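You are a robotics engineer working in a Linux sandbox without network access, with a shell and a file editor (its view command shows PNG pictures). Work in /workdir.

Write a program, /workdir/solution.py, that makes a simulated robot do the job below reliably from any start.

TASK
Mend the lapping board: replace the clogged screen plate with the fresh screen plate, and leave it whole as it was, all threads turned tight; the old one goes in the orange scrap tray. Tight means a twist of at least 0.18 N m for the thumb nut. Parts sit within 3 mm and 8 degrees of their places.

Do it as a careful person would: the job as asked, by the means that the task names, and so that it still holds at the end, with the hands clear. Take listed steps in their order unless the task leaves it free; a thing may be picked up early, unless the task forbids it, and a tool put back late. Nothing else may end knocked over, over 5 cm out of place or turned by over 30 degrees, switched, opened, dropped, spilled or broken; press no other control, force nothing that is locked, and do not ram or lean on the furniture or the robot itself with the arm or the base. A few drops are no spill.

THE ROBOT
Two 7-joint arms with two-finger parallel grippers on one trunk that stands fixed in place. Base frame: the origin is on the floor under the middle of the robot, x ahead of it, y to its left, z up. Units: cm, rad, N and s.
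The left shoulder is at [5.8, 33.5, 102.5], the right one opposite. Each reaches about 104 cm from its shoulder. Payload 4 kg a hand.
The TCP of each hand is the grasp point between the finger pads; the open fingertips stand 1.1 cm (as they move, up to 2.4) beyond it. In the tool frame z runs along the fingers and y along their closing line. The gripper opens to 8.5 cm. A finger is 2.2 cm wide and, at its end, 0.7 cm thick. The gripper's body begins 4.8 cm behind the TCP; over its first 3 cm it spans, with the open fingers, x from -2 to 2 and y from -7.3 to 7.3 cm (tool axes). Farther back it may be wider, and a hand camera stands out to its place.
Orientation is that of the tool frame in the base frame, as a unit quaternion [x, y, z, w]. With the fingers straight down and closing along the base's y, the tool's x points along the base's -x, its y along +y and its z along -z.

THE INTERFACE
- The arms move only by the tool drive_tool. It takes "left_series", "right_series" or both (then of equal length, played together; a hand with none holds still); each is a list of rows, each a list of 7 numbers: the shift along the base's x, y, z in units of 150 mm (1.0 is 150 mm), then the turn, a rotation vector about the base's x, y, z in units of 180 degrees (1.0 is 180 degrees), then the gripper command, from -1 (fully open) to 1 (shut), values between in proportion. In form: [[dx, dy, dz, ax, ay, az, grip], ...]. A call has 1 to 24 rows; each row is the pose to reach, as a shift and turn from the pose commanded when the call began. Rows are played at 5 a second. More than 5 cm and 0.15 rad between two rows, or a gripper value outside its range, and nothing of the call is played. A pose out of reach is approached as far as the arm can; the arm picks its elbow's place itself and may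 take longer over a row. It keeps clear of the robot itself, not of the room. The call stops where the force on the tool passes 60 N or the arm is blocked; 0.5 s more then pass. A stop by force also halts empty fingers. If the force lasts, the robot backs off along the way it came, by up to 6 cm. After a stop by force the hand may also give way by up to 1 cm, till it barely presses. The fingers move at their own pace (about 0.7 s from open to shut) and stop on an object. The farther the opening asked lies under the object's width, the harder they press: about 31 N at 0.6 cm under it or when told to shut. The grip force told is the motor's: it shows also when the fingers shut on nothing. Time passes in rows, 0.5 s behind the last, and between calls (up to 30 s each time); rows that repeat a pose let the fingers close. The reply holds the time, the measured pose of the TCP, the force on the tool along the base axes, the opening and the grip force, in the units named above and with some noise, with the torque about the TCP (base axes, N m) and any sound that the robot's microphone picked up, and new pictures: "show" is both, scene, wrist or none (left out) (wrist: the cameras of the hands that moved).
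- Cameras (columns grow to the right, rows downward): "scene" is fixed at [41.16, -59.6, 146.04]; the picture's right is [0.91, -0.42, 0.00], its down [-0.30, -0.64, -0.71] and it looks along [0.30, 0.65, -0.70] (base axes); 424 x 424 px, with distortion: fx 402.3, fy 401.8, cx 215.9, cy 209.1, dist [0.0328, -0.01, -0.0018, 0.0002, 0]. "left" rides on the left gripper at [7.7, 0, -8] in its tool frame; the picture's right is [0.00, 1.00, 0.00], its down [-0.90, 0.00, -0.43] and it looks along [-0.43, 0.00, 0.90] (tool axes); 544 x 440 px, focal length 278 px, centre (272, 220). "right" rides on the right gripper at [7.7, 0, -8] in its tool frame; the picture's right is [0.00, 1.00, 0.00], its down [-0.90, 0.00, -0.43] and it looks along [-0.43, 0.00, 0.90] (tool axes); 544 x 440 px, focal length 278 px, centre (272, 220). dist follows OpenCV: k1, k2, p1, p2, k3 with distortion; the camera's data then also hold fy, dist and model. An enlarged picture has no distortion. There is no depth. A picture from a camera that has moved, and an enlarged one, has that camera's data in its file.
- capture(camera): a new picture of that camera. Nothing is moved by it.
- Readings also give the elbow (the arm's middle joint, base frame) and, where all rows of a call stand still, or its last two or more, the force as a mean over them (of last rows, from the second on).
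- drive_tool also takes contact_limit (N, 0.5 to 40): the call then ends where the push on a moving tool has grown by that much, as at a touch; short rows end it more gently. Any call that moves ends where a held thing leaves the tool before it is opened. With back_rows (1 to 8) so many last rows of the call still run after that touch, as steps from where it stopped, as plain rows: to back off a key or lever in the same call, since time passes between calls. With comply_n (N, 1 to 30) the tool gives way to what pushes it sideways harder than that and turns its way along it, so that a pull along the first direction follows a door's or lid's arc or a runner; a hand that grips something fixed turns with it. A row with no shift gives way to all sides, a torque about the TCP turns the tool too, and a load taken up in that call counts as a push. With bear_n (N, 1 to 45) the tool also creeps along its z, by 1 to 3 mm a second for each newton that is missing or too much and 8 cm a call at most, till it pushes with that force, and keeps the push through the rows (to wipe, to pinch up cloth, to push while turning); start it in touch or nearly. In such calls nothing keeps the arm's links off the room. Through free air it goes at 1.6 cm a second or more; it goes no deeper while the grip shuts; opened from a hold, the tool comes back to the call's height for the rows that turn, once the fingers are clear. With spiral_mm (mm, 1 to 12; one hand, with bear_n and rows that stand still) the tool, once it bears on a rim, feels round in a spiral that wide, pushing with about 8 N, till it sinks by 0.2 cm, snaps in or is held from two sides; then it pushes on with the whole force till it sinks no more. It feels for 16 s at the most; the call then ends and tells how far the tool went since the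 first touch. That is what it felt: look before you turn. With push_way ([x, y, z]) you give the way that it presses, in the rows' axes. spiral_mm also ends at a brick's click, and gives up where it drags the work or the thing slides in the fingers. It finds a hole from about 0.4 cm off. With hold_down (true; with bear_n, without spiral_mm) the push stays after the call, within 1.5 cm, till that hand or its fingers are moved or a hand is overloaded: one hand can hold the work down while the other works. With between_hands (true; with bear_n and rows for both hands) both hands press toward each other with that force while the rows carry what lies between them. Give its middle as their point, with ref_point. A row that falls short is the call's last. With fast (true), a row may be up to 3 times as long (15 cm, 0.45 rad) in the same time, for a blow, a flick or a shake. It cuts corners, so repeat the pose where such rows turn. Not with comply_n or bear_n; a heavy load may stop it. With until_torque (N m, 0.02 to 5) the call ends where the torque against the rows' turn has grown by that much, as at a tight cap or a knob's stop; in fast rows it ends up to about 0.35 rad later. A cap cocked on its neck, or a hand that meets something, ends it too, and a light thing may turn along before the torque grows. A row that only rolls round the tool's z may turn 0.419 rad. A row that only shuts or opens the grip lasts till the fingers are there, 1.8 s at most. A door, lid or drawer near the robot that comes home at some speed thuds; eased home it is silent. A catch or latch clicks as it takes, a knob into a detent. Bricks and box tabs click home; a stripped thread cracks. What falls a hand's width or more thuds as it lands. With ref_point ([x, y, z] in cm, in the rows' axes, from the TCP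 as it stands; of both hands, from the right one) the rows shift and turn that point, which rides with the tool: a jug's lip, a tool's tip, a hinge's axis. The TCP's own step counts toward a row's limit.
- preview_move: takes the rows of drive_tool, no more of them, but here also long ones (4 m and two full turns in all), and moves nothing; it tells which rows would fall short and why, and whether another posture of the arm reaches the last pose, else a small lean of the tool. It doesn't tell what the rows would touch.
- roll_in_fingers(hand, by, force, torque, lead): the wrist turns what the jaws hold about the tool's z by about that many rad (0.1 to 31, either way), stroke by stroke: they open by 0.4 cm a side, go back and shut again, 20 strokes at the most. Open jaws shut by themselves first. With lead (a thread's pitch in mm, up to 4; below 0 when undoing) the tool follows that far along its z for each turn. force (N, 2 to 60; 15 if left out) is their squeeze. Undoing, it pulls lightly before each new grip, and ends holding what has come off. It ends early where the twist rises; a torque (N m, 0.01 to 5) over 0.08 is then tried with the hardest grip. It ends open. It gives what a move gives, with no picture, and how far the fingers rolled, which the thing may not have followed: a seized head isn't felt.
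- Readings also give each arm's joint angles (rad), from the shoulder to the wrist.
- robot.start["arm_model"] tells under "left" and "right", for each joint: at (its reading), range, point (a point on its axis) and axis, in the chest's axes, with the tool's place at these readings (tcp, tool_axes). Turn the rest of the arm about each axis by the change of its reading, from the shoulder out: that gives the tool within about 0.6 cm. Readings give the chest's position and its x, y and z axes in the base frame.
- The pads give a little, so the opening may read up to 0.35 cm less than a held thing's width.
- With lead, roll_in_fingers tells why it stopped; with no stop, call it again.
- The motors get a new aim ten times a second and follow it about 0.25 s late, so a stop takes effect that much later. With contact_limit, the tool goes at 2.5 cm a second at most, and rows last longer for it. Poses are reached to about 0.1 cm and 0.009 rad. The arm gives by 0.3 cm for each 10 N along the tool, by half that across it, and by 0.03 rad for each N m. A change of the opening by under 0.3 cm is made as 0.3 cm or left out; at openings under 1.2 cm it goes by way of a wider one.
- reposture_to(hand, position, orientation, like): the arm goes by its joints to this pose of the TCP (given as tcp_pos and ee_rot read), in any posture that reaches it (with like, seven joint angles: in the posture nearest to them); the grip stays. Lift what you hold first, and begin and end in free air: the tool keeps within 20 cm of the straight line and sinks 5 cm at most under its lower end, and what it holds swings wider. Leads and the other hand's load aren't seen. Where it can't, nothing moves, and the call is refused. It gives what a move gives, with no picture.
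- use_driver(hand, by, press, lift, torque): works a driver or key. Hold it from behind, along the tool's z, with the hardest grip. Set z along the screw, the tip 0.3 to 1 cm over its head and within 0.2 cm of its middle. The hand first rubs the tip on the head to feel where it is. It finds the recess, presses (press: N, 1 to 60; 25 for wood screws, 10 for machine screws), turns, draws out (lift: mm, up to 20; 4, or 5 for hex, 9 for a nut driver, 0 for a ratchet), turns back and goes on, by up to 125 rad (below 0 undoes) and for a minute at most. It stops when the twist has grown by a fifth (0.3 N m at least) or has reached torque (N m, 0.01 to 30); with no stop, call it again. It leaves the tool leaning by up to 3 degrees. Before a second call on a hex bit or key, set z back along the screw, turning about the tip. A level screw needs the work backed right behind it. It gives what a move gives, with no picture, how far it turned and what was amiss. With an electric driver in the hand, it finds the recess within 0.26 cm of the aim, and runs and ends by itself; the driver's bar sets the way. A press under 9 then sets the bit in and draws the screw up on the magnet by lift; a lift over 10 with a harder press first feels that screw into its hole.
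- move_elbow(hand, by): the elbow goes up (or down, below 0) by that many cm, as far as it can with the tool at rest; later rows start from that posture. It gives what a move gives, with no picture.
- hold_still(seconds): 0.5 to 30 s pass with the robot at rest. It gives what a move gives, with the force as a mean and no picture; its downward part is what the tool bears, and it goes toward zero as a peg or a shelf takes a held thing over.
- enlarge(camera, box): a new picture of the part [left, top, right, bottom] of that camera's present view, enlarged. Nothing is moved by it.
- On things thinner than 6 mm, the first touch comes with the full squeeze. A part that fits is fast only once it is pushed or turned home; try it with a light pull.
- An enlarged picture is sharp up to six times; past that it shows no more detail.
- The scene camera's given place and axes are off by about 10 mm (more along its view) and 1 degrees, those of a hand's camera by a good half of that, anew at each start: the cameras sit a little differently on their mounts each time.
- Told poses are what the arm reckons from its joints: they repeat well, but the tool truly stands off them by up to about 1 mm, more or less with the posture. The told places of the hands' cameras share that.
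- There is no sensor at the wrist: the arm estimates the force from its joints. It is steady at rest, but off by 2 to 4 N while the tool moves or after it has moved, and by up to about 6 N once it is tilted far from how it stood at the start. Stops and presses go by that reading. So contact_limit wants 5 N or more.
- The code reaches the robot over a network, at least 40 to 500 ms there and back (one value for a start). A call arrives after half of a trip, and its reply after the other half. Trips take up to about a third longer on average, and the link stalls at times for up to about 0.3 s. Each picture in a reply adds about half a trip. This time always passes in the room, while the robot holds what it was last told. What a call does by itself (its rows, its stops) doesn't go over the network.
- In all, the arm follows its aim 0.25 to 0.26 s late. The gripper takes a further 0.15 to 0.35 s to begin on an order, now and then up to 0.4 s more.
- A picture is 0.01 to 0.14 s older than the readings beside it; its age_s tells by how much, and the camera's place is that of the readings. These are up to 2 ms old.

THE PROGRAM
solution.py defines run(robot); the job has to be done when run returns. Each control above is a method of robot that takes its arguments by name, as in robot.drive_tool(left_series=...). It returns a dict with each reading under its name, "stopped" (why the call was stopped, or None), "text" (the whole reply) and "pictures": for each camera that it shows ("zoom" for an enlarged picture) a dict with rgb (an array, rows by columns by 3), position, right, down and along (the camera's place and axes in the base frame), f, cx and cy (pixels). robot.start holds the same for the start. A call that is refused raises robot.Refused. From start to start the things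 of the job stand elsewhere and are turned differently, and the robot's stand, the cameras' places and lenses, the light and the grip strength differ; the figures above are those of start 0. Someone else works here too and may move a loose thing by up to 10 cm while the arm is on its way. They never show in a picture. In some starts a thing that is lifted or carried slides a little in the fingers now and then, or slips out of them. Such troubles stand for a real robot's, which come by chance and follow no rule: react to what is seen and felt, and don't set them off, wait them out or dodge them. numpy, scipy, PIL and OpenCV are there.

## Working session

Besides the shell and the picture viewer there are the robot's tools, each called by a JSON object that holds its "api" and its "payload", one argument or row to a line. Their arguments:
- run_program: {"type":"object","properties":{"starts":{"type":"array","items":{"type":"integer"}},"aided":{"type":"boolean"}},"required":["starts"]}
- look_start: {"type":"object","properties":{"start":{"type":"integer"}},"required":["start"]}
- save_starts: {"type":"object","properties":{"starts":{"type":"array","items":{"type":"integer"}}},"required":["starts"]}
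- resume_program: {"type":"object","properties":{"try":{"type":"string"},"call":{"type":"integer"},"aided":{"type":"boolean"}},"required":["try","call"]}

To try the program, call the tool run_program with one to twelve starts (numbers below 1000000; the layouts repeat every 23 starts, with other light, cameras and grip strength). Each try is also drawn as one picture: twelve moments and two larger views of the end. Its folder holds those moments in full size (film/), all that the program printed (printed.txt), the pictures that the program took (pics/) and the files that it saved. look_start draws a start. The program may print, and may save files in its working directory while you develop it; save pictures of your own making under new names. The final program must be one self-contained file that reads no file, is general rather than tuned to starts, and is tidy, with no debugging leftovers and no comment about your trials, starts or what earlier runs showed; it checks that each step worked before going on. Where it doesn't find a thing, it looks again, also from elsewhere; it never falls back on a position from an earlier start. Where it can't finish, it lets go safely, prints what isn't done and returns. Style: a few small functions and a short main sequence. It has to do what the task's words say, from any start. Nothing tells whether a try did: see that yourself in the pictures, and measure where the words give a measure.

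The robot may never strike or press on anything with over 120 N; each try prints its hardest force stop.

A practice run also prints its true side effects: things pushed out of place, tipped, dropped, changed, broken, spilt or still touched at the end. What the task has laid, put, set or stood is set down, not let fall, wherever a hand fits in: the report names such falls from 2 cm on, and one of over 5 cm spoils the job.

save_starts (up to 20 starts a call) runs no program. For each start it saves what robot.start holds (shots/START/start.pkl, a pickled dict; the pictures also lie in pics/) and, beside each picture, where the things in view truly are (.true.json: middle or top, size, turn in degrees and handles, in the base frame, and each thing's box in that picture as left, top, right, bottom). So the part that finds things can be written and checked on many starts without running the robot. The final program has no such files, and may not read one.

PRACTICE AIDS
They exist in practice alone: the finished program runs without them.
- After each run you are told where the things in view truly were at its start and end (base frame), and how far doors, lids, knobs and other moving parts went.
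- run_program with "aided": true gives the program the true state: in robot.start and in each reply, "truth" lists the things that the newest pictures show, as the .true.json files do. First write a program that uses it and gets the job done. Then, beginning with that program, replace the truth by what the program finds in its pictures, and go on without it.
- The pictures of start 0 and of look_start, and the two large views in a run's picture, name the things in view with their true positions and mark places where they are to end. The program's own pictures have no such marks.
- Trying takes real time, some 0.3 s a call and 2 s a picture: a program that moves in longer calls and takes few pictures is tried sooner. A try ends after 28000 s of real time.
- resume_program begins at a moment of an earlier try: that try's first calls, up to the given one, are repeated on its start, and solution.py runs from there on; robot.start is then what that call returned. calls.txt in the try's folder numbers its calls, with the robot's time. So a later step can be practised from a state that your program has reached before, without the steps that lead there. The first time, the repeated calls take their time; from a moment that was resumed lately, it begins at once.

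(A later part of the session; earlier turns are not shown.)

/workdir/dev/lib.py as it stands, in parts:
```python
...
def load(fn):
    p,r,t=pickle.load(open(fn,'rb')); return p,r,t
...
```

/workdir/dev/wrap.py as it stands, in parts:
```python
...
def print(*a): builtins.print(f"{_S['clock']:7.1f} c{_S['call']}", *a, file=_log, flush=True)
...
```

```bash
cd /workdir; cat runs/014_start0/printed.txt; wc -l runs/014_start0/log.txt; sed -n '28,200p' runs/014_start0/log.txt | cut -c1-230
```

```text
296 runs/014_start0/log.txt
   86.1 c34 DRAW_NEAR ['thumb nut']
   86.1 c34   spot guide fence [54.0, 15.0, 75.9] [-90.0, 0.0, 0.0]
   86.1 c34 UNSCREW ['thumb nut']
   90.7 c36   fit11 BOARD 0.84 [65.95, 7.68, 75.2] [-106.3, 0.0, 0.0] d=[-0.04, 0.09, 0.0] [0.0, 0.0, 0.5] | true [65.9, 7.5, 77.5] yaw -106.0 tilt 0
   90.7 c37   fit12 NUT 0.75 [68.71, 17.25, 81.2] [-16.3, 0.0, 0.0] d=[-0.04, -0.05, -0.1] [0.0, 0.0, -0.0] | true [68.7, 17.1, 80.5] yaw -106.0 tilt 0
  111.5 c44    stroke [68.73, 17.29, 82.32, 5.5, 0.0, -0.0] w 2.87 F [-0.7, -0.9, -0.7] T [0.27, -0.33, -0.04] j7 -2.152
  117.6 c45    stroke [68.73, 17.25, 82.27, 0.1, 0.0, 0.0] w 4.22 F [-0.7, -1.1, -0.9] T [0.22, -0.21, 0.07] j7 2.372
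  124.1 c46    stroke [68.71, 17.27, 82.32, 5.51, 0.0, 0.0] w 2.81 F [-0.3, -0.9, -1.4] T [0.33, -0.14, -0.11] j7 -2.164
  130.3 c47    stroke [68.76, 17.3, 82.26, 0.1, 0.0, 0.0] w 4.32 F [-0.5, -0.2, 0.3] T [0.24, -0.16, 0.0] j7 2.328
  136.7 c48    stroke [68.74, 17.25, 82.42, 5.5, 0.0, 0.0] w 2.87 F [-0.8, 0.2, -0.7] T [0.15, -0.32, 0.13] j7 -2.197
  143.1 c49    stroke [68.77, 17.28, 82.29, 0.1, 0.0, 0.0] w 4.22 F [-0.1, -0.4, 0.0] T [0.07, -0.18, 0.18] j7 2.347
  149.4 c50    stroke [68.76, 17.23, 82.46, 5.51, 0.0, 0.0] w 2.87 F [0.0, 0.5, -0.6] T [-0.31, -0.15, -0.05] j7 -2.204
  155.6 c51    stroke [68.76, 17.26, 82.47, 0.1, 0.0, 0.0] w 4.29 F [-0.3, -1.1, 0.4] T [0.03, -0.08, 0.1] j7 2.361
  161.8 c52    stroke [68.75, 17.24, 82.56, 5.51, -0.0, 0.0] w 2.81 F [-1.7, 0.0, 1.9] T [0.06, -0.18, 0.02] j7 -2.164
  167.8 c53    stroke [68.75, 17.28, 82.54, 0.1, 0.0, 0.0] w 4.32 F [-1.8, -0.2, 0.0] T [0.08, -0.56, 0.09] j7 2.353
  174.2 c54    stroke [68.75, 17.25, 82.63, 5.51, -0.0, 0.0] w 2.84 F [-1.1, -0.8, -0.7] T [0.31, -0.18, 0.06] j7 -2.213
  180.5 c55    stroke [68.75, 17.27, 82.62, 0.1, 0.0, 0.0] w 4.22 F [-0.1, -0.9, 0.2] T [0.14, -0.2, 0.08] j7 2.323
  186.5 c56    stroke [68.75, 17.27, 82.74, 5.51, 0.01, 0.0] w 2.87 F [-1.5, 0.3, -0.7] T [0.18, -0.19, 0.1] j7 -2.159
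  192.7 c57    stroke [68.77, 17.26, 82.72, 0.1, -0.0, 0.0] w 4.29 F [-0.6, -0.1, -1.0] T [0.12, -0.14, -0.15] j7 2.414
  199.0 c58    stroke [68.72, 17.23, 82.82, 5.51, 0.0, 0.0] w 2.84 F [0.6, -0.9, 0.5] T [0.29, 0.03, 0.18] j7 -2.133
  205.2 c59    stroke [68.75, 17.26, 82.77, 0.1, 0.0, 0.0] w 4.19 F [-0.7, 0.0, 1.0] T [0.03, -0.28, 0.05] j7 2.361
  211.3 c60    stroke [68.76, 17.25, 82.86, 5.51, 0.0, 0.0] w 2.84 F [0.0, -0.3, -0.1] T [-0.03, -0.23, 0.09] j7 -2.164
  212.7 c61 TAKE ['thumb nut', '[0.0, 0.0, -0.97] [0.0, 0.0, 0.0]']
  212.7 c61   -> left [68.79, 17.24, 83.88] [-44.7, -0.0, 0.3] w 2.84 gf 31.4 stretch 66.2
  212.7 c61 PARK ['thumb nut']
  214.1 c62   spot thumb nut [60.5, 20.0, 75.5] [172.5, 0.0, 0.0]
  221.4 c66   fit13 NUT 0.70 [60.43, 19.97, 83.68] [172.3, -0.0, -0.1] d=[0.07, 0.02, -0.09] [0.0, -0.2, -0.0] | true [60.5, 19.9, 83.0] yaw 13.0 tilt 0
  230.1 c69 LET_GO []
  231.4 c70   -> [60.49, 19.98, 76.46] [172.3, 0.2, -0.1]
  234.7 c73   fit14 NUT 0.82 [60.48, 20.0, 75.5] [172.3, 0.0, 0.0] d=[-0.03, -0.03, 0.0] [0.0, 0.0, 0.0] | true [60.5, 19.9, 74.7] yaw 13.0 tilt 0
  234.7 c73 PARK ['nylon collar']
  237.1 c75   fit15 BOARD 0.90 [65.96, 7.67, 75.2] [-106.2, 0.0, 0.0] d=[0.01, 0.02, 0.0] [0.0, 0.0, 0.1] | true [65.9, 7.5, 77.5] yaw -106.0 tilt 0
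  237.1 c76   fit16 COLLAR 0.69 [68.72, 17.26, 79.8] [-16.2, 0.0, 0.0] d=[-0.04, -0.02, 0.0] [0.0, 0.0, -0.0] | true [68.7, 17.1, 79.4] yaw -106.0 tilt 0
  247.8 c82 TAKE ['nylon collar', '[-0.0, -0.0, -1.68] [-180.0, 0.0, 0.0]']
  247.8 c82   -> left [68.75, 17.28, 81.47] [164.1, 0.1, -0.4] w 2.08 gf 30.8 stretch 65.7
  250.4 c83   spot nylon collar [56.5, 32.5, 74.8] [-37.5, 0.0, 0.0]
  254.4 c87   fit17 COLLAR 0.71 [56.41, 32.52, 82.87] [-7.4, -1.5, -0.1] d=[-0.14, -0.02, -0.16] [-0.0, -1.7, 0.0] | true [56.5, 32.4, 82.6] yaw -98.0 tilt 0
  263.3 c90 LET_GO []
  264.7 c91   -> [56.7, 32.49, 76.53] [172.4, -1.7, 0.1]
  268.0 c94   fit18 COLLAR 0.62 [56.58, 32.49, 74.8] [-7.6, 0.0, 0.0] d=[0.07, 0.01, 0.0] [0.0, 0.0, 0.0] | true [56.6, 32.4, 74.4] yaw -98.0 tilt 0
  268.0 c94 UNSCREW ['thumb nut']
  275.7 c98   fit19 BOARD 0.96 [65.84, 7.63, 75.2] [-105.9, 0.0, 0.0] d=[0.07, -0.1, 0.0] [0.0, 0.0, 0.3] | true [65.9, 7.5, 77.5] yaw -106.0 tilt 0
  275.7 c99   fit20 NUT 0.78 [63.1, -1.97, 81.27] [-15.9, 0.0, 0.0] d=[-0.0, 0.01, -0.03] [0.0, 0.0, 0.0] | true [63.1, -2.1, 80.5] yaw -106.0 tilt 0
  292.6 c103    stroke [63.14, -2.03, 82.33, -0.1, -0.0, -0.0] w 2.87 F [-1.4, -1.4, -2.8] T [-0.22, -0.05, 0.09] j7 2.14
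  299.0 c104    stroke [63.12, -1.96, 82.31, -5.51, -0.0, -0.0] w 4.29 F [-1.6, 0.6, -1.1] T [-0.25, -0.24, 0.12] j7 -2.407
  305.1 c105    stroke [63.21, -2.05, 82.44, -0.1, -0.0, -0.0] w 2.84 F [0.9, -1.8, 0.1] T [0.07, -0.1, 0.07] j7 2.089
  311.2 c106    stroke [63.11, -1.99, 82.31, -5.51, 0.0, -0.0] w 4.22 F [-0.2, 1.6, -0.4] T [-0.22, -0.08, 0.1] j7 -2.41
  317.3 c107    stroke [63.12, -2.04, 82.47, -0.1, -0.0, -0.0] w 2.81 F [-2.6, -0.9, -0.2] T [-0.21, -0.16, 0.11] j7 2.086
  323.4 c108    stroke [63.11, -2.0, 82.54, -5.51, 0.0, -0.0] w 4.32 F [-0.7, 0.7, -2.1] T [-0.05, -0.06, 0.09] j7 -2.41
  330.0 c109    stroke [63.18, -2.02, 82.58, -0.1, -0.0, -0.0] w 2.87 F [-1.4, -3.9, -1.3] T [0.18, -0.03, 0.21] j7 2.096
  336.1 c110    stroke [63.13, -1.95, 82.55, -5.51, -0.0, -0.0] w 4.29 F [-2.9, 0.3, -1.5] T [-0.01, -0.4, 0.06] j7 -2.457
  342.4 c111    stroke [63.17, -2.03, 82.65, -0.1, -0.0, -0.0] w 2.87 F [-0.6, -3.2, -3.1] T [0.07, -0.15, 0.08] j7 2.162
  348.6 c112    stroke [63.08, -1.85, 82.72, -5.51, 0.0, -0.0] w 4.22 F [-0.2, 0.0, -1.6] T [-0.13, -0.06, 0.07] j7 -2.431
  354.8 c113    stroke [63.2, -2.02, 82.77, -0.1, -0.0, -0.0] w 2.81 F [0.5, -1.2, -0.9] T [-0.07, -0.24, 0.12] j7 2.108
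  361.2 c114    stroke [63.05, -2.0, 82.66, -5.51, 0.0, -0.0] w 4.32 F [1.1, 0.1, -1.9] T [-0.09, 0.24, 0.19] j7 -2.417
  367.4 c115    stroke [63.19, -2.05, 82.87, -0.1, 0.0, -0.0] w 2.87 F [-0.4, -1.6, -1.1] T [0.04, -0.35, 0.06] j7 2.161
  373.6 c116    stroke [63.1, -1.92, 82.87, -5.5, -0.0, -0.0] w 4.22 F [-0.4, 0.3, -1.5] T [-0.07, -0.08, 0.2] j7 -2.384
  380.0 c117    stroke [63.14, -2.03, 82.89, -0.1, 0.0, -0.0] w 2.87 F [2.2, -0.3, -1.4] T [-0.16, -0.03, 0.19] j7 2.149
  381.4 c118 TAKE ['thumb nut', '[0.0, 0.0, -0.97] [0.0, 0.0, 0.0]']
  381.4 c118   -> right [63.08, -1.96, 83.9] [-5.8, 0.3, -0.0] w 2.87 gf 30.9 stretch 66.7
  381.4 c118 PARK ['thumb nut']
  382.8 c119   spot thumb nut [55.0, -8.5, 75.5] [-157.5, 0.0, 0.0]
  391.7 c124   fit21 NUT 0.69 [55.06, -8.48, 83.76] [-157.7, -0.6, 0.3] d=[-0.05, -0.01, -0.02] [0.0, -0.6, 0.0] | true [55.1, -8.5, 83.0] yaw 56.0 tilt 1
  401.8 c128 LET_GO []
  403.2 c129   -> [55.0, -8.58, 76.43] [-157.0, 0.9, 0.2]
  406.5 c132   fit22 NUT 0.83 [55.07, -8.5, 75.5] [-157.0, 0.0, 0.0] d=[-0.03, -0.04, 0.0] [0.0, 0.0, -0.0] | true [55.1, -8.6, 74.7] yaw 57.0 tilt 0
  406.5 c132 PARK ['nylon collar']
  408.9 c134   fit23 BOARD 0.94 [65.89, 7.62, 75.2] [-106.2, 0.0, 0.0] d=[0.01, 0.05, 0.0] [0.0, 0.0, -0.2] | true [65.9, 7.5, 77.5] yaw -106.0 tilt 0
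  408.9 c135   fit24 COLLAR 0.83 [63.1, -1.99, 79.8] [-16.2, 0.0, 0.0] d=[-0.01, -0.0, 0.0] [0.0, 0.0, 0.0] | true [63.1, -2.1, 79.4] yaw -106.0 tilt 0
  415.9 c138 TAKE ['nylon collar', '[-0.0, -0.0, -1.68] [150.0, 0.0, 0.0]']
  415.9 c138   -> right [63.1, -1.99, 81.54] [-166.2, -0.1, -0.1] w 2.01 gf 30.4 stretch 66.2
  418.5 c139   spot nylon collar [53.0, -16.5, 74.8] [-30.0, 0.0, 0.0]
  422.6 c143   fit25 COLLAR 0.77 [52.96, -16.53, 82.93] [-0.3, -1.9, -0.2] d=[-0.07, -0.03, -0.15] [0.0, -1.8, -0.0] | true [53.0, -16.5, 82.6] yaw -90.0 tilt 0
  431.6 c146    stop right [53.18, -16.46, 76.55] F [-0.8, -1.3, -0.5] w 2.01 stopped in row 21 (right hand): contact
  431.6 c146 LET_GO []
  433.0 c147   -> [53.18, -16.46, 76.54] [-150.2, -1.5, -0.9]
  436.4 c150   fit26 COLLAR 0.66 [53.07, -16.48, 74.8] [-0.2, 0.0, 0.0] d=[0.02, 0.01, 0.0] [0.0, 0.0, 0.0] | true [53.1, -16.5, 74.4] yaw -89.0 tilt 0
  436.4 c150 PARK ['guide fence']
  444.9 c154   fit27 BOARD 0.92 [66.06, 7.68, 75.2] [-106.5, 0.0, 0.0] d=[-0.11, 0.15, 0.0] [0.0, 0.0, -0.4] | true [65.9, 7.5, 77.5] yaw -106.0 tilt 0
  444.9 c155   fit28 FENCE 0.67 [65.97, 7.58, 79.0] [-106.5, 0.0, 0.0] d=[0.13, -0.06, 0.0] [0.0, 0.0, -0.0] | true [65.9, 7.6, 78.0] yaw -106.0 tilt 0
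  456.4 c161 TAKE ['guide fence', '[2.5, 2.2, -0.88] [-180.0, 0.0, 0.0]']
  456.4 c161   -> left [67.39, 4.57, 79.92] [73.2, -0.1, -0.1] w 1.19 gf 30.9 stretch 68.6
  459.8 c162   spot guide fence [53.5, 12.0, 75.9] [-90.0, 0.0, 0.0]
  463.8 c166   fit29 FENCE 0.89 [53.52, 12.1, 83.97] [-90.0, -0.0, 0.1] d=[-0.11, -0.01, -0.19] [0.0, -0.1, -0.0] | true [53.5, 12.0, 83.1] yaw -90.0 tilt 0
  473.8 c170 LET_GO []
  475.2 c171   -> [55.7, 9.42, 76.88] [90.0, 0.1, -0.1]
  478.4 c174   fit30 FENCE 0.74 [53.15, 11.95, 75.48] [-89.9, -0.0, 14.0] d=[0.09, 0.1, 0.0] [-0.0, 0.0, 0.2] | true [53.3, 11.9, 74.5] yaw -90.0 tilt 14
  478.4 c174 PARK ['screen clamp']
  482.5 c176   fit31 BOARD 0.94 [65.94, 7.69, 75.2] [-106.3, 0.0, 0.0] d=[0.03, -0.12, 0.0] [0.0, 0.0, 0.2] | true [65.9, 7.5, 77.5] yaw -106.0 tilt 0
  482.5 c177   fit32 CLAMP 0.53 [68.69, 17.28, 78.2] [-16.3, 0.0, 0.0] d=[-0.06, -0.03, 0.0] [0.0, 0.0, -0.0] | true [68.7, 17.1, 77.6] yaw -106.0 tilt 0
  493.6 c182 TAKE ['screen clamp', '[-0.0, -0.0, -1.27] [-180.0, 0.0, 0.0]']
  493.6 c182   -> left [68.7, 17.27, 79.54] [163.6, -0.2, 0.1] w 2.81 gf 30.9 stretch 65.6
  497.2 c183   spot screen clamp [71.5, 34.0, 75.2] [-90.0, 0.0, 0.0]
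  502.6 c187   fit33 CLAMP 0.70 [71.41, 34.07, 83.3] [-90.2, -0.2, 0.2] d=[-0.1, -0.04, -0.24] [-0.0, -0.2, 0.2] | true [71.5, 33.8, 82.9] yaw 180.0 tilt 0
  512.4 c191 LET_GO []
  513.8 c192   -> [71.61, 33.9, 76.58] [89.7, -0.4, -0.2]
  517.1 c195   fit34 CLAMP 0.74 [71.6, 33.93, 75.2] [-89.7, 0.0, 0.0] d=[0.09, 0.03, 0.0] [0.0, 0.0, 0.3] | true [71.6, 33.7, 74.6] yaw 180.0 tilt 0
  517.1 c195 PARK ['screen clamp']
  521.3 c197   fit35 BOARD 0.84 [65.98, 7.71, 75.2] [-106.2, 0.0, 0.0] d=[-0.03, 0.03, 0.0] [0.0, 0.0, 0.1] | true [65.9, 7.5, 77.5] yaw -106.0 tilt 0
  521.3 c198   fit36 CLAMP 0.65 [63.12, -1.92, 78.2] [-16.2, 0.0, 0.0] d=[-0.05, -0.05, 0.0] [0.0, 0.0, 0.0] | true [63.1, -2.1, 77.6] yaw -106.0 tilt 0
  529.6 c201 TAKE ['screen clamp', '[-0.0, -0.0, -1.27] [-180.0, 0.0, 0.0]']
  529.6 c201   -> left [63.1, -1.92, 79.53] [163.7, -0.1, -0.1] w 2.81 gf 30.8 stretch 67.9
  533.2 c202   spot screen clamp [52.0, -4.0, 75.2] [-22.5, 0.0, 0.0]
  537.0 c206   fit37 CLAMP 0.69 [51.95, -3.98, 83.26] [-22.2, -0.3, -0.0] d=[-0.09, -0.03, -0.26] [0.0, 0.0, 0.0] | true [52.0, -4.1, 82.8] yaw -112.0 tilt 0
  546.8 c210 LET_GO []
  548.1 c211   -> [52.11, -3.99, 76.61] [157.9, 0.3, 0.4]
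  551.5 c214   fit38 CLAMP 0.72 [52.13, -4.01, 75.2] [-22.3, 0.0, 0.0] d=[0.12, 0.03, 0.0] [0.0, 0.0, -0.2] | true [52.1, -4.1, 74.6] yaw -112.0 tilt 0
  551.5 c214 SCRAP ['clogged screen plate']
  561.5 c218   fit39 BOARD 0.94 [65.91, 7.57, 75.2] [-106.0, 0.0, 0.0] d=[0.15, -0.03, 0.0] [0.0, 0.0, 0.2] | true [65.9, 7.5, 77.5] yaw -106.0 tilt 0
  561.5 c219   fit40 OLD_PLATE 0.84 [65.89, 7.59, 77.0] [-106.0, 0.0, 0.0] d=[-0.01, -0.03, 0.0] [0.0, 0.0, 0.0] | true [65.9, 7.5, 76.6] yaw -106.0 tilt 0
  574.4 c225 TAKE ['clogged screen plate', '[1.02, 0.0, -0.91] [0.0, -11.5, 0.0]']
  574.4 c225   -> right [66.13, 8.32, 78.14] [-105.8, 11.7, -0.4] w 5.61 gf 30.2 stretch 69.1
  581.9 c228   fit41 TRAY 0.79 [72.58, -21.32, 76.8] [151.8, 0.0, 0.0] d=[-0.38, -0.37, 0.0] [0.0, 0.0, 1.4] | true [72.6, -21.3, 75.4] yaw 62.0 tilt 0
  586.1 c230   fit42 OLD_PLATE 0.79 [72.62, -21.29, 83.78] [151.9, -0.7, 0.3] d=[-0.04, -0.0, 0.07] [-0.0, -0.9, -0.3] | true [72.6, -21.3, 83.3] yaw 152.0 tilt 1
  596.5 c234    stop right [73.25, -21.72, 76.6] F [0.3, 0.7, 0.5] w 5.61 stopped in row 23 (right hand): contact
  596.5 c234 LET_GO []
  598.0 c235   -> [73.24, -21.72, 76.6] [152.4, 12.3, -0.1]
  601.5 c238   fit43 OLD_PLATE 0.71 [72.59, -21.43, 75.2] [152.2, 0.0, 0.0] d=[-0.04, 0.06, 0.0] [0.0, 0.0, 0.0] | true [72.6, -21.4, 74.8] yaw 152.0 tilt 0
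  601.5 c238 MOUNT ['fresh screen plate', 0.0]
  609.7 c242   fit44 FRESH_PLATE 0.74 [71.67, 25.75, 76.0] [161.6, 0.0, 0.0] d=[0.57, -0.1, 0.0] [0.0, 0.0, -1.3] | true [71.6, 25.5, 75.6] yaw -18.0 tilt 0
  618.2 c245 TAKE ['fresh screen plate', '[1.2, 0.0, -1.13] [0.0, 0.0, 0.0]']
  618.2 c245   -> left [72.81, 25.39, 77.14] [161.8, -0.0, -0.1] w 5.61 gf 30.9 stretch 67.7
  625.2 c248   fit45 BOARD 0.96 [65.98, 7.75, 75.2] [-106.3, 0.0, 0.0] d=[-0.19, 0.02, 0.0] [0.0, 0.0, -0.3] | true [65.9, 7.5, 77.5] yaw -106.0 tilt 0
  629.6 c250   fit46 FRESH_PLATE 0.78 [66.05, 7.71, 83.49] [73.6, 0.5, -0.0] d=[0.01, -0.03, -0.03] [0.0, 0.7, 0.1] | true [65.9, 7.6, 83.1] yaw -106.0 tilt 0
  636.0 c252 LET_GO []
  637.4 c253   -> [65.58, 6.57, 78.0] [73.5, -0.9, -0.1]
  640.5 c256   fit47 BOARD 0.96 [66.05, 7.72, 75.2] [-106.5, 0.0, 0.0] d=[0.01, 0.07, 0.0] [0.0, 0.0, -0.1] | true [65.9, 7.5, 77.5] yaw -106.0 tilt 0
  640.5 c257   fit48 FRESH_PLATE 0.88 [66.0, 7.72, 77.0] [-106.6, 0.0, 0.0] d=[0.01, -0.05, 0.0] [0.0, 0.0, -0.2] | true [65.9, 7.6, 76.6] yaw -106.0 tilt 0
  640.5 c257 MOUNT ['screen clamp', 0.0]
  644.6 c259   fit49 CLAMP 0.80 [71.61, 33.91, 75.2] [-90.3, 0.0, 0.0] d=[0.01, 0.02, 0.0] [0.0, 0.0, -0.7] | true [71.6, 33.7, 74.6] yaw 180.0 tilt 0
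  655.0 c263 TAKE ['screen clamp', '[-0.0, -0.0, -1.27] [-180.0, 0.0, 0.0]']
  655.0 c263   -> left [71.58, 33.9, 76.43] [89.5, -0.2, 0.1] w 2.81 gf 30.5 stretch 66.0
  663.4 c266   fit50 BOARD 0.93 [65.95, 7.73, 75.2] [-106.3, 0.0, 0.0] d=[0.01, -0.1, 0.0] [0.0, 0.0, 0.2] | true [65.9, 7.5, 77.5] yaw -106.0 tilt 0
  663.4 c267   fit51 STUD 0.88 [68.72, 17.29, 81.0] [-16.3, 0.0, 0.0] d=[-0.03, -0.05, 0.0] [0.0, 0.0, 0.0] 
  666.0 c269   fit52 CLAMP 0.77 [68.61, 17.26, 83.26] [-16.3, 0.3, 0.2] d=[-0.16, -0.02, -0.24] [0.0, 0.2, -0.1] | true [68.8, 17.1, 83.0] yaw -106.0 tilt 0
  672.7 c273    stop left [68.91, 17.31, 83.46] F [-0.4, -0.7, 0.5] w 2.81 stopped in row 6 (left hand): contact
  674.1 c274    stop left [68.92, 17.31, 83.46] F [-0.4, -0.9, 0.7] w 2.81 stopped in row 3 (left hand): contact
  674.1 c274 Trying again: the screen clamp stopped short of its place.
  674.1 c274 MOUNT ['screen clamp', 0.0]
  677.2 c277   fit53 BOARD 0.93 [65.95, 7.73, 75.2] [-106.3, 0.0, 0.0] d=[-0.04, 0.02, 0.0] [0.0, 0.0, -0.0] | true [65.9, 7.5, 77.5] yaw -106.0 tilt 0
  677.2 c278   fit54 STUD 0.86 [68.71, 17.29, 81.0] [-16.3, 0.0, 0.0] d=[-0.03, -0.04, 0.0] [0.0, 0.0, -0.0] 
  679.9 c280   fit55 CLAMP 0.74 [68.7, 17.27, 83.42] [-16.3, 0.1, 0.0] d=[0.0, -0.0, -0.0] [0.0, 0.2, 0.0] | true [68.8, 17.1, 83.1] yaw -106.0 tilt 0
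  682.5 c281    stop left [68.88, 17.25, 83.45] F [0.0, -1.6, 1.4] w 2.81 stopped in row 6 (left hand): contact
  683.8 c282    stop left [68.89, 17.25, 83.45] F [0.1, -1.6, 0.9] w 2.81 stopped in row 2 (left hand): contact
  683.8 c282 Trying again: the screen clamp stopped short of its place.
  683.8 c282 MOUNT ['screen clamp', 0.0]
  687.0 c285   fit56 BOARD 0.94 [65.93, 7.75, 75.2] [-106.3, 0.0, 0.0] d=[-0.06, 0.01, 0.0] [0.0, 0.0, -0.0] | true [65.9, 7.5, 77.5] yaw -106.0 tilt 0
  687.0 c286   fit57 STUD 0.87 [68.7, 17.31, 81.0] [-16.3, 0.0, 0.0] d=[-0.03, -0.04, 0.0] [0.0, 0.0, 0.0] 
  689.7 c288   fit58 CLAMP 0.74 [68.75, 17.27, 83.58] [-16.3, -0.3, -0.5] d=[0.0, -0.0, 0.0] [0.0, 0.0, -0.0] | true [68.9, 17.1, 83.3] yaw -106.0 tilt 1
  696.3 c292    stop left [68.84, 17.39, 83.46] F [0.3, 0.5, 2.0] w 2.81 stopped in row 6 (left hand): contact
  697.7 c293    stop left [68.86, 17.4, 83.46] F [0.2, 0.4, 2.0] w 2.81 stopped in row 3 (left hand): contact
  697.7 c293 Trying again: the screen clamp stopped short of its place.
  697.7 c293 MOUNT ['screen clamp', 0.0]
  700.9 c296   fit59 BOARD 0.94 [65.87, 7.72, 75.2] [-106.4, 0.0, 0.0] d=[0.0, -0.01, 0.0] [0.0, 0.0, -0.1] | true [65.9, 7.5, 77.5] yaw -106.0 tilt 0
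  700.9 c297   fit60 STUD 0.89 [68.66, 17.29, 81.0] [-16.4, 0.0, 0.0] d=[-0.02, -0.03, 0.0] [0.0, 0.0, -0.0] 
  703.6 c299   fit61 CLAMP 0.73 [68.77, 17.14, 83.61] [-16.6, -1.1, 0.1] d=[0.09, -0.0, 0.12] [0.0, -0.9, -0.3] | true [68.8, 17.0, 83.2] yaw -106.0 tilt 1
  711.9 c303 LET_GO []
  713.3 c304   -> [68.71, 17.23, 79.46] [163.9, -0.7, -0.1]
  716.5 c307   fit62 BOARD 0.94 [65.93, 7.7, 75.2] [-106.3, 0.0, 0.0] d=[-0.04, 0.08, 0.0] [0.0, 0.0, 0.1] | true [65.9, 7.5, 77.5] yaw -106.0 tilt 0
  716.5 c308   fit63 CLAMP 0.57 [68.72, 17.31, 78.2] [-16.4, 0.0, 0.0] d=[-0.02, 0.0, 0.0] [0.0, 0.0, -0.1] | true [68.7, 17.2, 77.6] yaw -106.0 tilt 0
  716.5 c308 MOUNT ['screen clamp', 0.0]
  720.4 c310   fit64 CLAMP 0.74 [52.13, -4.03, 75.2] [-23.3, 0.0, 0.0] d=[0.0, -0.02, 0.0] [0.0, 0.0, -1.0] | true [52.1, -4.1, 74.6] yaw -112.0 tilt 0
  733.7 c316 TAKE ['screen clamp', '[-0.0, -0.0, -1.27] [-180.0, 0.0, 0.0]']
  733.7 c316   -> left [52.07, -3.98, 76.53] [156.5, 0.1, 0.3] w 2.81 gf 30.6 stretch 59.7
  740.3 c319   fit65 BOARD 0.78 [66.04, 7.81, 75.2] [-106.3, 0.0, 0.0] d=[-0.13, 0.07, 0.0] [0.0, 0.0, -0.0] | true [65.9, 7.5, 77.5] yaw -106.0 tilt 0
  740.3 c320   fit66 STUD 0.84 [63.16, -1.95, 81.0] [-16.3, 0.0, 0.0] d=[-0.03, -0.18, 0.0] [0.0, 0.0, -0.0] 
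  743.0 c322   fit67 CLAMP 0.71 [63.23, -1.94, 83.25] [-16.6, -0.3, -0.0] d=[0.02, -0.04, -0.18] [0.0, -0.4, -0.1] | true [63.2, -2.1, 82.8] yaw -107.0 tilt 0
  749.8 c326    stop left [63.17, -1.9, 83.45] F [-0.7, 0.2, -0.1] w 2.81 stopped in row 6 (left hand): contact
  752.6 c327 LET_GO []
  754.0 c328   -> [63.15, -1.93, 79.56] [163.7, -0.6, -0.1]
  757.1 c331   fit68 BOARD 0.86 [65.98, 7.7, 75.2] [-106.3, 0.0, 0.0] d=[-0.05, -0.0, 0.0] [0.0, 0.0, 0.0] | true [65.9, 7.5, 77.5] yaw -106.0 tilt 0
  757.1 c332   fit69 CLAMP 0.55 [63.18, -1.93, 78.2] [-16.7, 0.0, 0.0] d=[0.01, -0.03, 0.0] [0.0, 0.0, -0.4] | true [63.2, -2.1, 77.6] yaw -107.0 tilt 0
  757.1 c332 MOUNT ['guide fence', 0.0]
```

View /workdir/runs/014_start0/film.png

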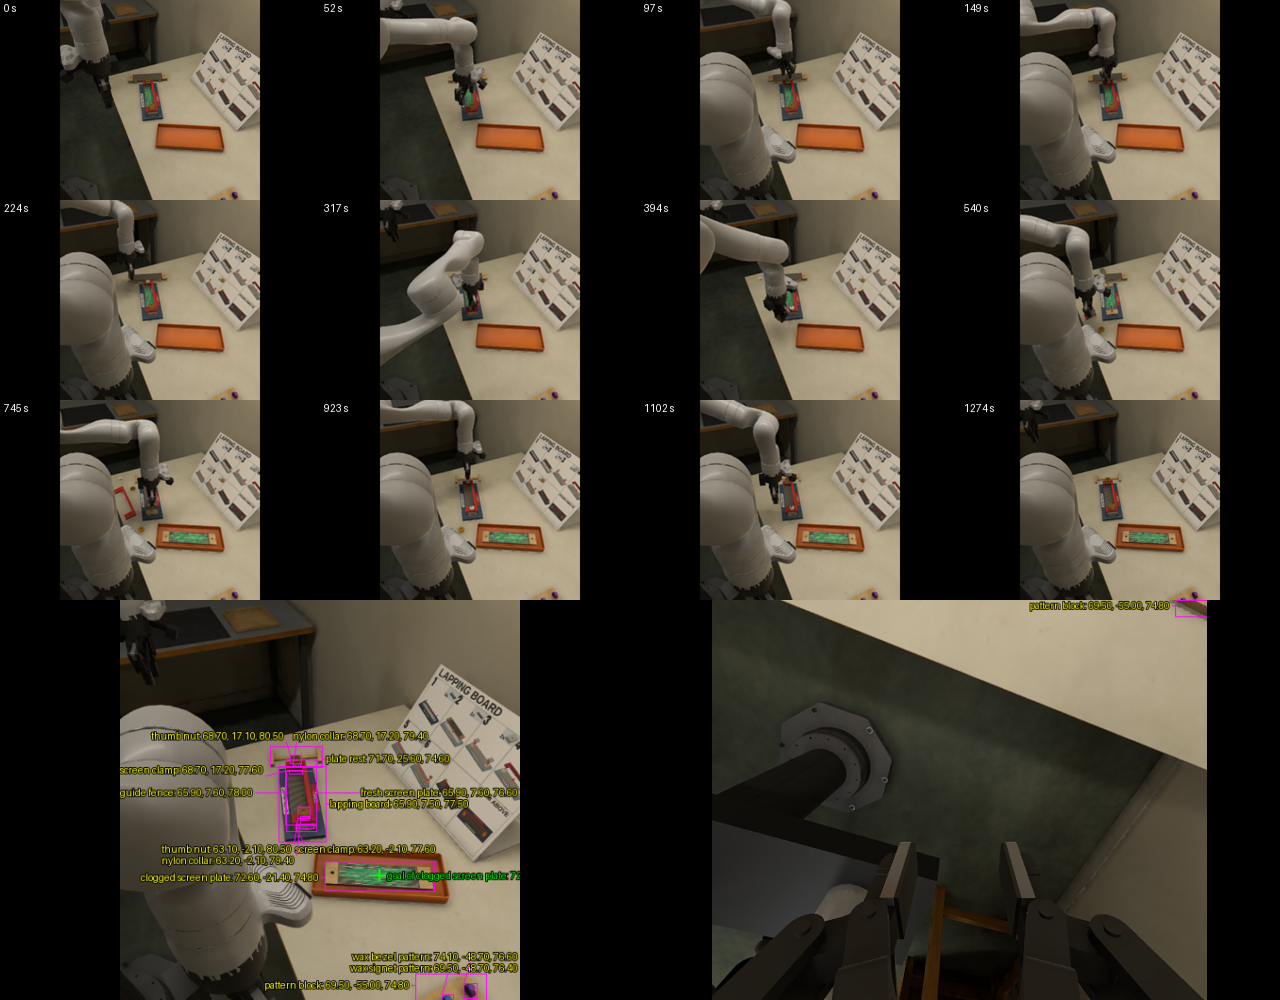

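```bash
cd /workdir; sed -n '201,300p' runs/014_start0/log.txt | grep -v "BOARD 0" | cut -c1-330 | sed 's/ | true/ |/'
```

```text
  761.9 c334   fit70 FENCE 0.78 [53.15, 12.01, 75.48] [-89.9, -0.0, 14.0] d=[-0.06, 0.0, -0.0] [-0.0, 0.0, -0.0] | [53.3, 11.9, 74.5] yaw -90.0 tilt 14
  774.4 c340 TAKE ['guide fence', '[2.5, 2.2, -0.88] [-180.0, 0.0, 0.0]']
  774.4 c340   -> left [55.17, 9.51, 76.84] [90.0, -0.1, 0.2] w 1.19 gf 30.8 stretch 55.3
  787.2 c345   fit72 FENCE 0.88 [65.89, 7.81, 84.11] [-106.1, -0.5, 0.1] d=[-0.05, 0.0, -0.13] [0.0, -0.3, -0.2] | [65.8, 7.6, 83.3] yaw -106.0 tilt 0
  795.7 c349 LET_GO []
  797.0 c350   -> [67.33, 4.72, 79.92] [73.7, -0.2, -0.3]
  800.4 c354   fit74 FENCE 0.72 [65.92, 7.7, 79.0] [-106.4, 0.0, 0.0] d=[0.0, -0.1, 0.0] [0.0, 0.0, 0.0] | [65.9, 7.6, 78.0] yaw -106.0 tilt 0
  800.4 c354 MOUNT ['nylon collar', 0.0]
  805.6 c356   fit75 COLLAR 0.68 [56.58, 32.52, 74.8] [-7.6, 0.0, 0.0] d=[0.0, 0.04, 0.0] [0.0, 0.0, 0.0] | [56.6, 32.4, 74.4] yaw -98.0 tilt 0
  818.6 c362 TAKE ['nylon collar', '[-0.0, -0.0, -1.68] [-180.0, 0.0, 0.0]']
  818.6 c362   -> left [56.63, 32.57, 76.52] [172.5, 0.0, 0.1] w 2.08 gf 30.6 stretch 51.1
  825.6 c366   fit77 STUD 0.86 [68.72, 17.28, 81.0] [-16.3, 0.0, 0.0] d=[-0.03, -0.04, 0.0] [0.0, 0.0, 0.0] 
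  828.2 c368   fit78 COLLAR 0.74 [68.64, 17.29, 82.91] [-16.7, -2.1, 0.1] d=[-0.11, -0.01, -0.19] [-0.0, -1.9, 0.0] | [68.7, 17.2, 82.7] yaw -107.0 tilt 0
  835.3 c372    stop left [68.92, 17.22, 83.43] F [-0.5, 0.0, -0.1] w 2.08 stopped in row 6 (left hand): contact
  836.6 c373    stop left [68.9, 17.23, 83.41] F [-0.6, 0.2, -0.5] w 2.08 stopped in row 3 (left hand): contact
  836.6 c373 Trying again: the nylon collar stopped short of its place.
  836.6 c373 MOUNT ['nylon collar', 0.0]
  839.8 c377   fit80 STUD 0.87 [68.71, 17.33, 81.0] [-16.3, 0.0, 0.0] d=[-0.05, -0.03, 0.0] [0.0, 0.0, -0.0] 
  842.5 c379   fit81 COLLAR 0.76 [68.75, 17.29, 83.1] [-16.1, 0.7, -0.0] d=[-0.0, -0.0, -0.01] [0.0, 0.6, 0.0] | [68.8, 17.2, 82.9] yaw -106.0 tilt 3
  850.3 c383 LET_GO []
  851.7 c384   -> [68.81, 17.31, 81.57] [163.4, -1.6, 0.3]
  854.6 c388   fit83 COLLAR 0.71 [68.73, 17.34, 79.8] [-16.2, 0.0, 0.0] d=[-0.01, 0.01, 0.0] [0.0, 0.0, 0.0] | [68.7, 17.2, 79.4] yaw -107.0 tilt 0
  854.6 c388 MOUNT ['nylon collar', 0.0]
  858.8 c390   fit84 COLLAR 0.66 [53.17, -16.41, 74.8] [-0.2, 0.0, 0.0] d=[0.09, 0.07, 0.0] [0.0, 0.0, 0.0] | [53.1, -16.5, 74.4] yaw -89.0 tilt 0
  871.4 c396 TAKE ['nylon collar', '[-0.0, -0.0, -1.68] [-150.0, 0.0, 0.0]']
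  871.4 c396   -> left [53.19, -16.35, 76.54] [149.7, 0.5, 0.2] w 2.05 gf 31.3 stretch 68.7
  878.5 c400   fit86 STUD 0.85 [63.15, -1.93, 81.0] [-16.3, 0.0, 0.0] d=[-0.03, -0.04, 0.0] [0.0, 0.0, -0.0] 
  881.2 c402   fit87 COLLAR 0.75 [63.09, -1.91, 82.86] [13.5, -1.3, -0.2] d=[-0.1, 0.03, -0.22] [0.0, -1.5, -0.0] | [63.1, -2.0, 82.6] yaw -76.0 tilt 1
  888.7 c406 LET_GO []
  890.1 c407   -> [63.28, -1.92, 81.61] [163.8, -1.3, 1.1]
  893.1 c411   fit89 COLLAR 0.75 [63.16, -1.96, 79.8] [-16.3, 0.0, 0.0] d=[0.02, -0.03, 0.0] [0.0, 0.0, -0.0] | [63.2, -2.1, 79.4] yaw -78.0 tilt 0
  893.1 c411 MOUNT ['thumb nut', 0.65]
  896.8 c413   fit90 NUT 0.82 [60.5, 20.02, 75.5] [172.3, 0.0, 0.0] d=[-0.02, -0.03, 0.0] [0.0, 0.0, 0.0] | [60.5, 19.9, 74.7] yaw 13.0 tilt 0
  909.9 c419 TAKE ['thumb nut', '[0.0, 0.0, -0.97] [0.0, 0.0, 0.0]']
  909.9 c419   -> left [60.53, 19.97, 76.47] [172.0, 0.2, -0.0] w 2.84 gf 30.7 stretch 56.5
  916.5 c423   fit92 STUD 0.89 [68.67, 17.29, 81.0] [-16.3, 0.0, 0.0] d=[-0.02, -0.04, 0.0] [0.0, 0.0, -0.0] 
  919.3 c425   fit93 NUT 0.63 [68.64, 17.23, 83.65] [163.6, 0.0, -0.4] d=[0.08, 0.02, -0.08] [-0.0, -0.1, 0.0] | [68.7, 17.1, 83.0] yaw 4.0 tilt 0
  926.4 c429    stop left [68.76, 17.25, 82.85] F [0.4, -0.7, 1.2] w 2.84 stopped in row 5 (left hand): contact
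  926.4 c429 LET_GO []
  927.8 c430   -> [68.77, 17.29, 82.85] [164.0, -0.3, -0.4]
  930.7 c434   fit95 NUT 0.73 [68.68, 17.29, 81.79] [-16.3, 0.0, 0.0] d=[-0.04, -0.05, 0.49] [0.0, 0.0, -0.0] | [68.7, 17.1, 81.1] yaw 4.0 tilt 0
  930.7 c434 TIGHTEN ['thumb nut']
  933.2 c437   fit97 NUT 0.74 [68.72, 17.27, 81.73] [-16.3, 0.0, 0.0] d=[-0.03, -0.04, 0.43] [0.0, 0.0, -0.0] | [68.7, 17.1, 81.1] yaw 4.0 tilt 0
  952.2 c443    stroke [68.74, 17.25, 82.63, 0.09, -0.0, -0.0] w 2.81 F [-0.1, -0.5, 0.7] T [-0.01, 0.05, 0.19] j7 2.342
  958.6 c444    stroke [68.75, 17.25, 82.7, 5.5, -0.01, -0.0] w 4.32 F [0.1, -0.2, -1.3] T [0.04, -0.19, 0.03] j7 -2.155
  964.6 c445    stroke [68.73, 17.22, 82.56, 0.1, -0.0, -0.0] w 2.84 F [-0.6, -2.7, -1.9] T [0.28, 0.07, 0.29] j7 2.339
  970.7 c446    stroke [68.76, 17.21, 82.48, 5.5, -0.0, -0.0] w 4.22 F [-1.6, -0.8, -1.1] T [0.14, -0.23, -0.02] j7 -2.157
  976.8 c447    stroke [68.77, 17.22, 82.45, 0.1, -0.01, -0.0] w 2.87 F [0.3, -1.7, -1.3] T [0.2, -0.05, 0.1] j7 2.335
  983.2 c448    stroke [68.71, 17.22, 82.43, 5.5, -0.0, 0.0] w 4.29 F [-0.8, -0.9, -1.1] T [0.04, -0.14, -0.02] j7 -2.145
  989.5 c449    stroke [68.72, 17.23, 82.32, 0.1, -0.0, -0.0] w 2.84 F [-1.3, -1.1, -0.6] T [-0.02, -0.25, 0.06] j7 2.382
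  995.6 c450    stroke [68.71, 17.24, 82.31, 5.5, 0.0, 0.0] w 4.22 F [-1.7, -0.7, -0.8] T [0.14, -0.27, -0.08] j7 -2.222
 1045.9 c451    TEXT ['fingers rolled: 12.008', 'strokes: 5']
 1075.2 c452    stop left [68.76, 17.28, 82.0] F [0.1, -0.8, -2.0] w 4.19 the twist at the wrist rose to the torque asked for
 1075.2 c452    TEXT ['fingers rolled: 4.259', 'strokes: 4']
 1078.4 c456   fit99 NUT 0.73 [68.71, 17.27, 81.17] [-16.3, 0.0, 0.0] d=[-0.03, -0.04, -0.13] [0.0, 0.0, -0.0] | [68.7, 17.1, 80.5] yaw -14.0 tilt 0
 1078.4 c456 MOUNT ['thumb nut', 0.65]
 1082.4 c458   fit100 NUT 0.86 [55.14, -8.48, 75.5] [-157.0, 0.0, 0.0] d=[-0.08, 0.01, 0.0] [0.0, 0.0, -0.0] | [55.1, -8.6, 74.7] yaw 57.0 tilt 0
 1095.7 c464 TAKE ['thumb nut', '[0.0, 0.0, -0.97] [30.0, 0.0, 0.0]']
 1095.7 c464   -> left [55.1, -8.44, 76.38] [172.7, 0.0, 0.1] w 2.87 gf 31.2 stretch 64.9
 1102.5 c468   fit102 STUD 0.84 [63.16, -1.93, 81.0] [-16.3, 0.0, 0.0] d=[-0.03, -0.04, 0.0] [0.0, 0.0, 0.0] 
 1105.1 c470   fit103 NUT 0.69 [63.19, -1.95, 83.81] [-166.6, -0.2, -0.0] d=[-0.02, 0.03, 0.02] [0.0, -0.1, 0.0] | [63.2, -2.0, 83.1] yaw 48.0 tilt 0
 1112.1 c474    stop left [63.12, -1.95, 82.77] F [0.7, -0.8, -1.1] w 2.87 stopped in row 5 (left hand): contact
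 1112.1 c474 LET_GO []
 1113.6 c475   -> [63.13, -1.95, 82.77] [163.6, 0.0, 0.0]
 1116.6 c479   fit105 NUT 0.74 [63.12, -1.97, 81.78] [-16.3, 0.0, 0.0] d=[-0.05, -0.05, 0.48] [0.0, 0.0, 0.0] | [63.1, -2.1, 81.1] yaw 48.0 tilt 0
 1116.6 c479 TIGHTEN ['thumb nut']
 1126.0 c484   fit107 NUT 0.77 [63.09, -1.99, 81.81] [-16.1, 0.0, 0.0] d=[-0.03, 0.0, 0.51] [0.0, 0.0, 0.0] | [63.1, -2.1, 81.1] yaw 48.0 tilt 0
 1141.0 c487    stroke [63.08, -2.0, 82.68, -5.5, -0.0, -0.0] w 2.87 F [0.4, -0.9, -1.0] T [-0.03, 0.12, 0.13] j7 -2.375
 1147.2 c488    stroke [63.15, -2.06, 82.72, -0.1, -0.0, 0.0] w 4.22 F [-0.4, -0.2, -1.0] T [-0.01, -0.05, 0.04] j7 2.145
 1153.6 c489    stroke [63.08, -2.0, 82.6, -5.5, -0.0, 0.0] w 2.81 F [-1.5, 2.0, -0.7] T [-0.34, -0.29, 0.11] j7 -2.403
 1159.9 c490    stroke [63.16, -2.12, 82.6, -0.09, -0.0, 0.0] w 4.32 F [-0.9, 0.2, -1.7] T [-0.08, -0.11, 0.04] j7 2.152
 1166.4 c491    stroke [63.1, -2.0, 82.47, -5.5, -0.0, -0.0] w 2.87 F [0.5, 2.8, -2.8] T [-0.08, -0.08, 0.09] j7 -2.405
 1172.5 c492    stroke [63.13, -2.12, 82.46, -0.09, -0.0, 0.0] w 4.22 F [-1.9, 0.0, -0.9] T [0.04, -0.34, 0.08] j7 2.15
 1178.8 c493    stroke [63.13, -1.99, 82.45, -5.5, -0.0, -0.0] w 2.87 F [-1.1, 4.0, -0.9] T [-0.14, -0.28, 0.15] j7 -2.395
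 1184.9 c494    stroke [63.09, -2.07, 82.39, -0.09, 0.0, 0.0] w 4.29 F [0.3, 0.7, -1.9] T [-0.03, 0.07, 0.06] j7 2.093
 1234.8 c495    TEXT ['fingers rolled: 12.008', 'strokes: 5']
 1264.7 c496    stop right [63.09, -2.0, 82.18] F [-0.8, -0.8, -1.2] w 4.19 the twist at the wrist rose to the torque asked for
 1264.7 c496    TEXT ['fingers rolled: 4.102', 'strokes: 4']
 1267.7 c500   fit109 NUT 0.76 [63.07, -2.02, 81.22] [-16.1, 0.0, 0.0] d=[-0.02, -0.01, -0.08] [0.0, 0.0, 0.0] | [63.1, -2.1, 80.5] yaw 31.0 tilt 0
 1267.7 c500 The board is mended.
 1273.6 c502 END
```

```bash
cd /workdir; cat > dev/brief.sh <<'EOF'
#!/bin/bash
# brief.sh run_dir... : only the unusual lines of a log
for d in "$@"; do echo "== $d"; grep -E "Trying|Not finished|Traceback|Error|LOOK_FOR|TEXT|SLID|END|NOTE| stop " $d/log.txt | grep -v "fingers rolled" | cut -c1-${W:-170} | sed 's/stopped in row/row/; s/ (left hand)//; s/ (right hand)//'; done
EOF
chmod +x dev/brief.sh; dev/brief.sh runs/014_start1; grep -E "spot|TEXT" runs/014_start1/log.txt; python3 - <<'EOF'
import pickle
d=pickle.load(open('/workdir/runs/014_start0/fit109.pkl','rb'))
t=d['truth']
print(type(t), t.keys() if isinstance(t,dict) else '')
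for x in (t['things'] if isinstance(t,dict) else t): print(x)
EOF
```

```text
== runs/014_start1
  112.8 c47 LOOK_FOR ['right', 'lapping board']
  677.5 c256    stop right [74.61, -25.19, 76.71] F [0.8, -1.4, -0.5] w 5.6 row 22: contact
  678.9 c257    stop right [74.64, -25.19, 76.71] F [0.6, -1.0, -0.5] w 5.6 row 2: contact
  851.3 c343    stop left [69.69, 11.38, 81.03] F [1.8, -0.6, 1.8] w 1.2 row 13: contact
  852.8 c344    stop left [69.69, 11.35, 81.02] F [0.3, 0.4, 1.9] w 1.2 row 3: contact
  852.8 c344 Trying again: the guide fence stopped short of its place.
  873.3 c353    stop left [69.65, 11.22, 81.03] F [1.6, 0.2, -2.4] w 1.2 row 13: contact
  874.7 c354    stop left [69.71, 11.2, 80.88] F [2.5, 0.1, -1.3] w 1.2 row 3: contact
  874.7 c354 Trying again: the guide fence stopped short of its place.
  980.0 c409    stop right [68.35, -1.53, 83.57] F [-0.4, 1.6, 1.3] w 1.95 row 7: contact
  981.3 c410    stop right [68.37, -1.52, 83.62] F [-0.5, 1.8, 1.5] w 1.95 row 3: contact
  981.3 c410 Trying again: the nylon collar stopped short of its place.
 1038.4 c443    stop left [66.95, 18.61, 82.83] F [2.1, 0.0, 0.5] w 2.8 row 5: contact
 1165.5 c464    stop left [66.91, 18.56, 82.12] F [0.6, -0.2, -0.7] w 4.2 the twist at the wrist rose to the torque asked for
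 1205.4 c486    stop left [67.68, -0.99, 83.05] F [2.3, -0.1, -0.4] w 2.88 row 5: contact
 1365.0 c508    stop right [68.53, -1.35, 82.33] F [-0.2, -1.7, -0.5] w 4.28 the twist at the wrist rose to the torque asked for
 1374.9 c514 END
  121.6 c52   spot guide fence [59.0, 0.5, 75.9] [97.5, 0.0, 0.0]
  255.6 c81   spot thumb nut [57.5, 18.0, 75.5] [172.5, 0.0, 0.0]
  286.4 c97   spot nylon collar [67.0, 37.0, 74.8] [7.5, 0.0, 0.0]
  441.1 c135   spot thumb nut [68.0, -11.5, 75.5] [-172.5, 0.0, 0.0]
  480.2 c157   spot nylon collar [74.0, -10.5, 74.8] [-7.5, 0.0, 0.0]
  526.9 c181   spot guide fence [59.0, -3.5, 75.9] [97.5, 0.0, 0.0]
  574.0 c204   spot screen clamp [59.5, 36.5, 75.2] [-22.5, 0.0, 0.0]
  614.9 c226   spot screen clamp [77.5, 16.0, 75.2] [-15.0, 0.0, 0.0]
 1165.5 c464    TEXT ['fingers rolled: 10.577', 'strokes: 5']
 1334.7 c507    TEXT ['fingers rolled: 12.008', 'strokes: 5']
 1365.0 c508    TEXT ['fingers rolled: 4.363', 'strokes: 4']
<class 'list'> 
{'name': 'lapping board', 'centre': [65.9, 7.5, 77.5], 'size': [26.2, 10.0, 7.0], 'yaw': -106.0, 'tilt': 0, 'foot_top_z': [74.0, 81.0]}
{'name': 'fresh screen plate', 'centre': [65.9, 7.6, 76.6], 'size': [23.2, 5.6, 0.8], 'yaw': -106.0, 'tilt': 0, 'foot_top_z': [76.2, 77.0]}
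{'name': 'guide fence', 'centre': [65.9, 7.6, 78.0], 'size': [23.0, 5.6, 1.9], 'yaw': -106.0, 'tilt': 0, 'foot_top_z': [77.1, 79.0]}
{'name': 'screen clamp', 'centre': [68.7, 17.2, 77.6], 'size': [2.8, 4.4, 1.2], 'yaw': -106.0, 'tilt': 0, 'foot_top_z': [77.0, 78.2]}
{'name': 'nylon collar', 'centre': [68.7, 17.2, 79.4], 'size': [2.1, 2.1, 0.8], 'yaw': -107.0, 'tilt': 0, 'foot_top_z': [79.0, 79.8]}
{'name': 'screen clamp', 'centre': [63.2, -2.1, 77.6], 'size': [2.8, 4.4, 1.2], 'yaw': -107.0, 'tilt': 0, 'foot_top_z': [77.0, 78.2]}
{'name': 'nylon collar', 'centre': [63.2, -2.1, 79.4], 'size': [2.1, 2.1, 0.8], 'yaw': -78.0, 'tilt': 0, 'foot_top_z': [79.0, 79.8]}
{'name': 'thumb nut', 'centre': [68.7, 17.1, 80.5], 'size': [2.9, 2.9, 1.5], 'yaw': -14.0, 'tilt': 0, 'foot_top_z': [79.8, 81.3]}
{'name': 'thumb nut', 'centre': [63.1, -2.1, 80.5], 'size': [2.9, 2.9, 1.5], 'yaw': 31.0, 'tilt': 0, 'foot_top_z': [79.8, 81.3]}
{'name': 'clogged screen plate', 'centre': [72.6, -21.4, 74.8], 'size': [23.2, 5.6, 0.8], 'yaw': 152.0, 'tilt': 0, 'foot_top_z': [74.4, 75.2]}
{'name': 'orange scrap tray', 'top': [72.6, -21.3, 74.4], 'size': [10.4, 27.4], 'yaw': 62.0}
{'name': 'scrap tray', 'centre': [72.6, -21.3, 75.4], 'size': [11.5, 28.5, 2.8], 'yaw': 62.0, 'tilt': 0, 'foot_top_z': [74.0, 76.8]}
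{'name': 'plate rest', 'centre': [71.7, 25.6, 74.6], 'size': [7.0, 15.2, 1.2], 'yaw': -108.0, 'tilt': 0, 'foot_top_z': [74.0, 75.2]}
```

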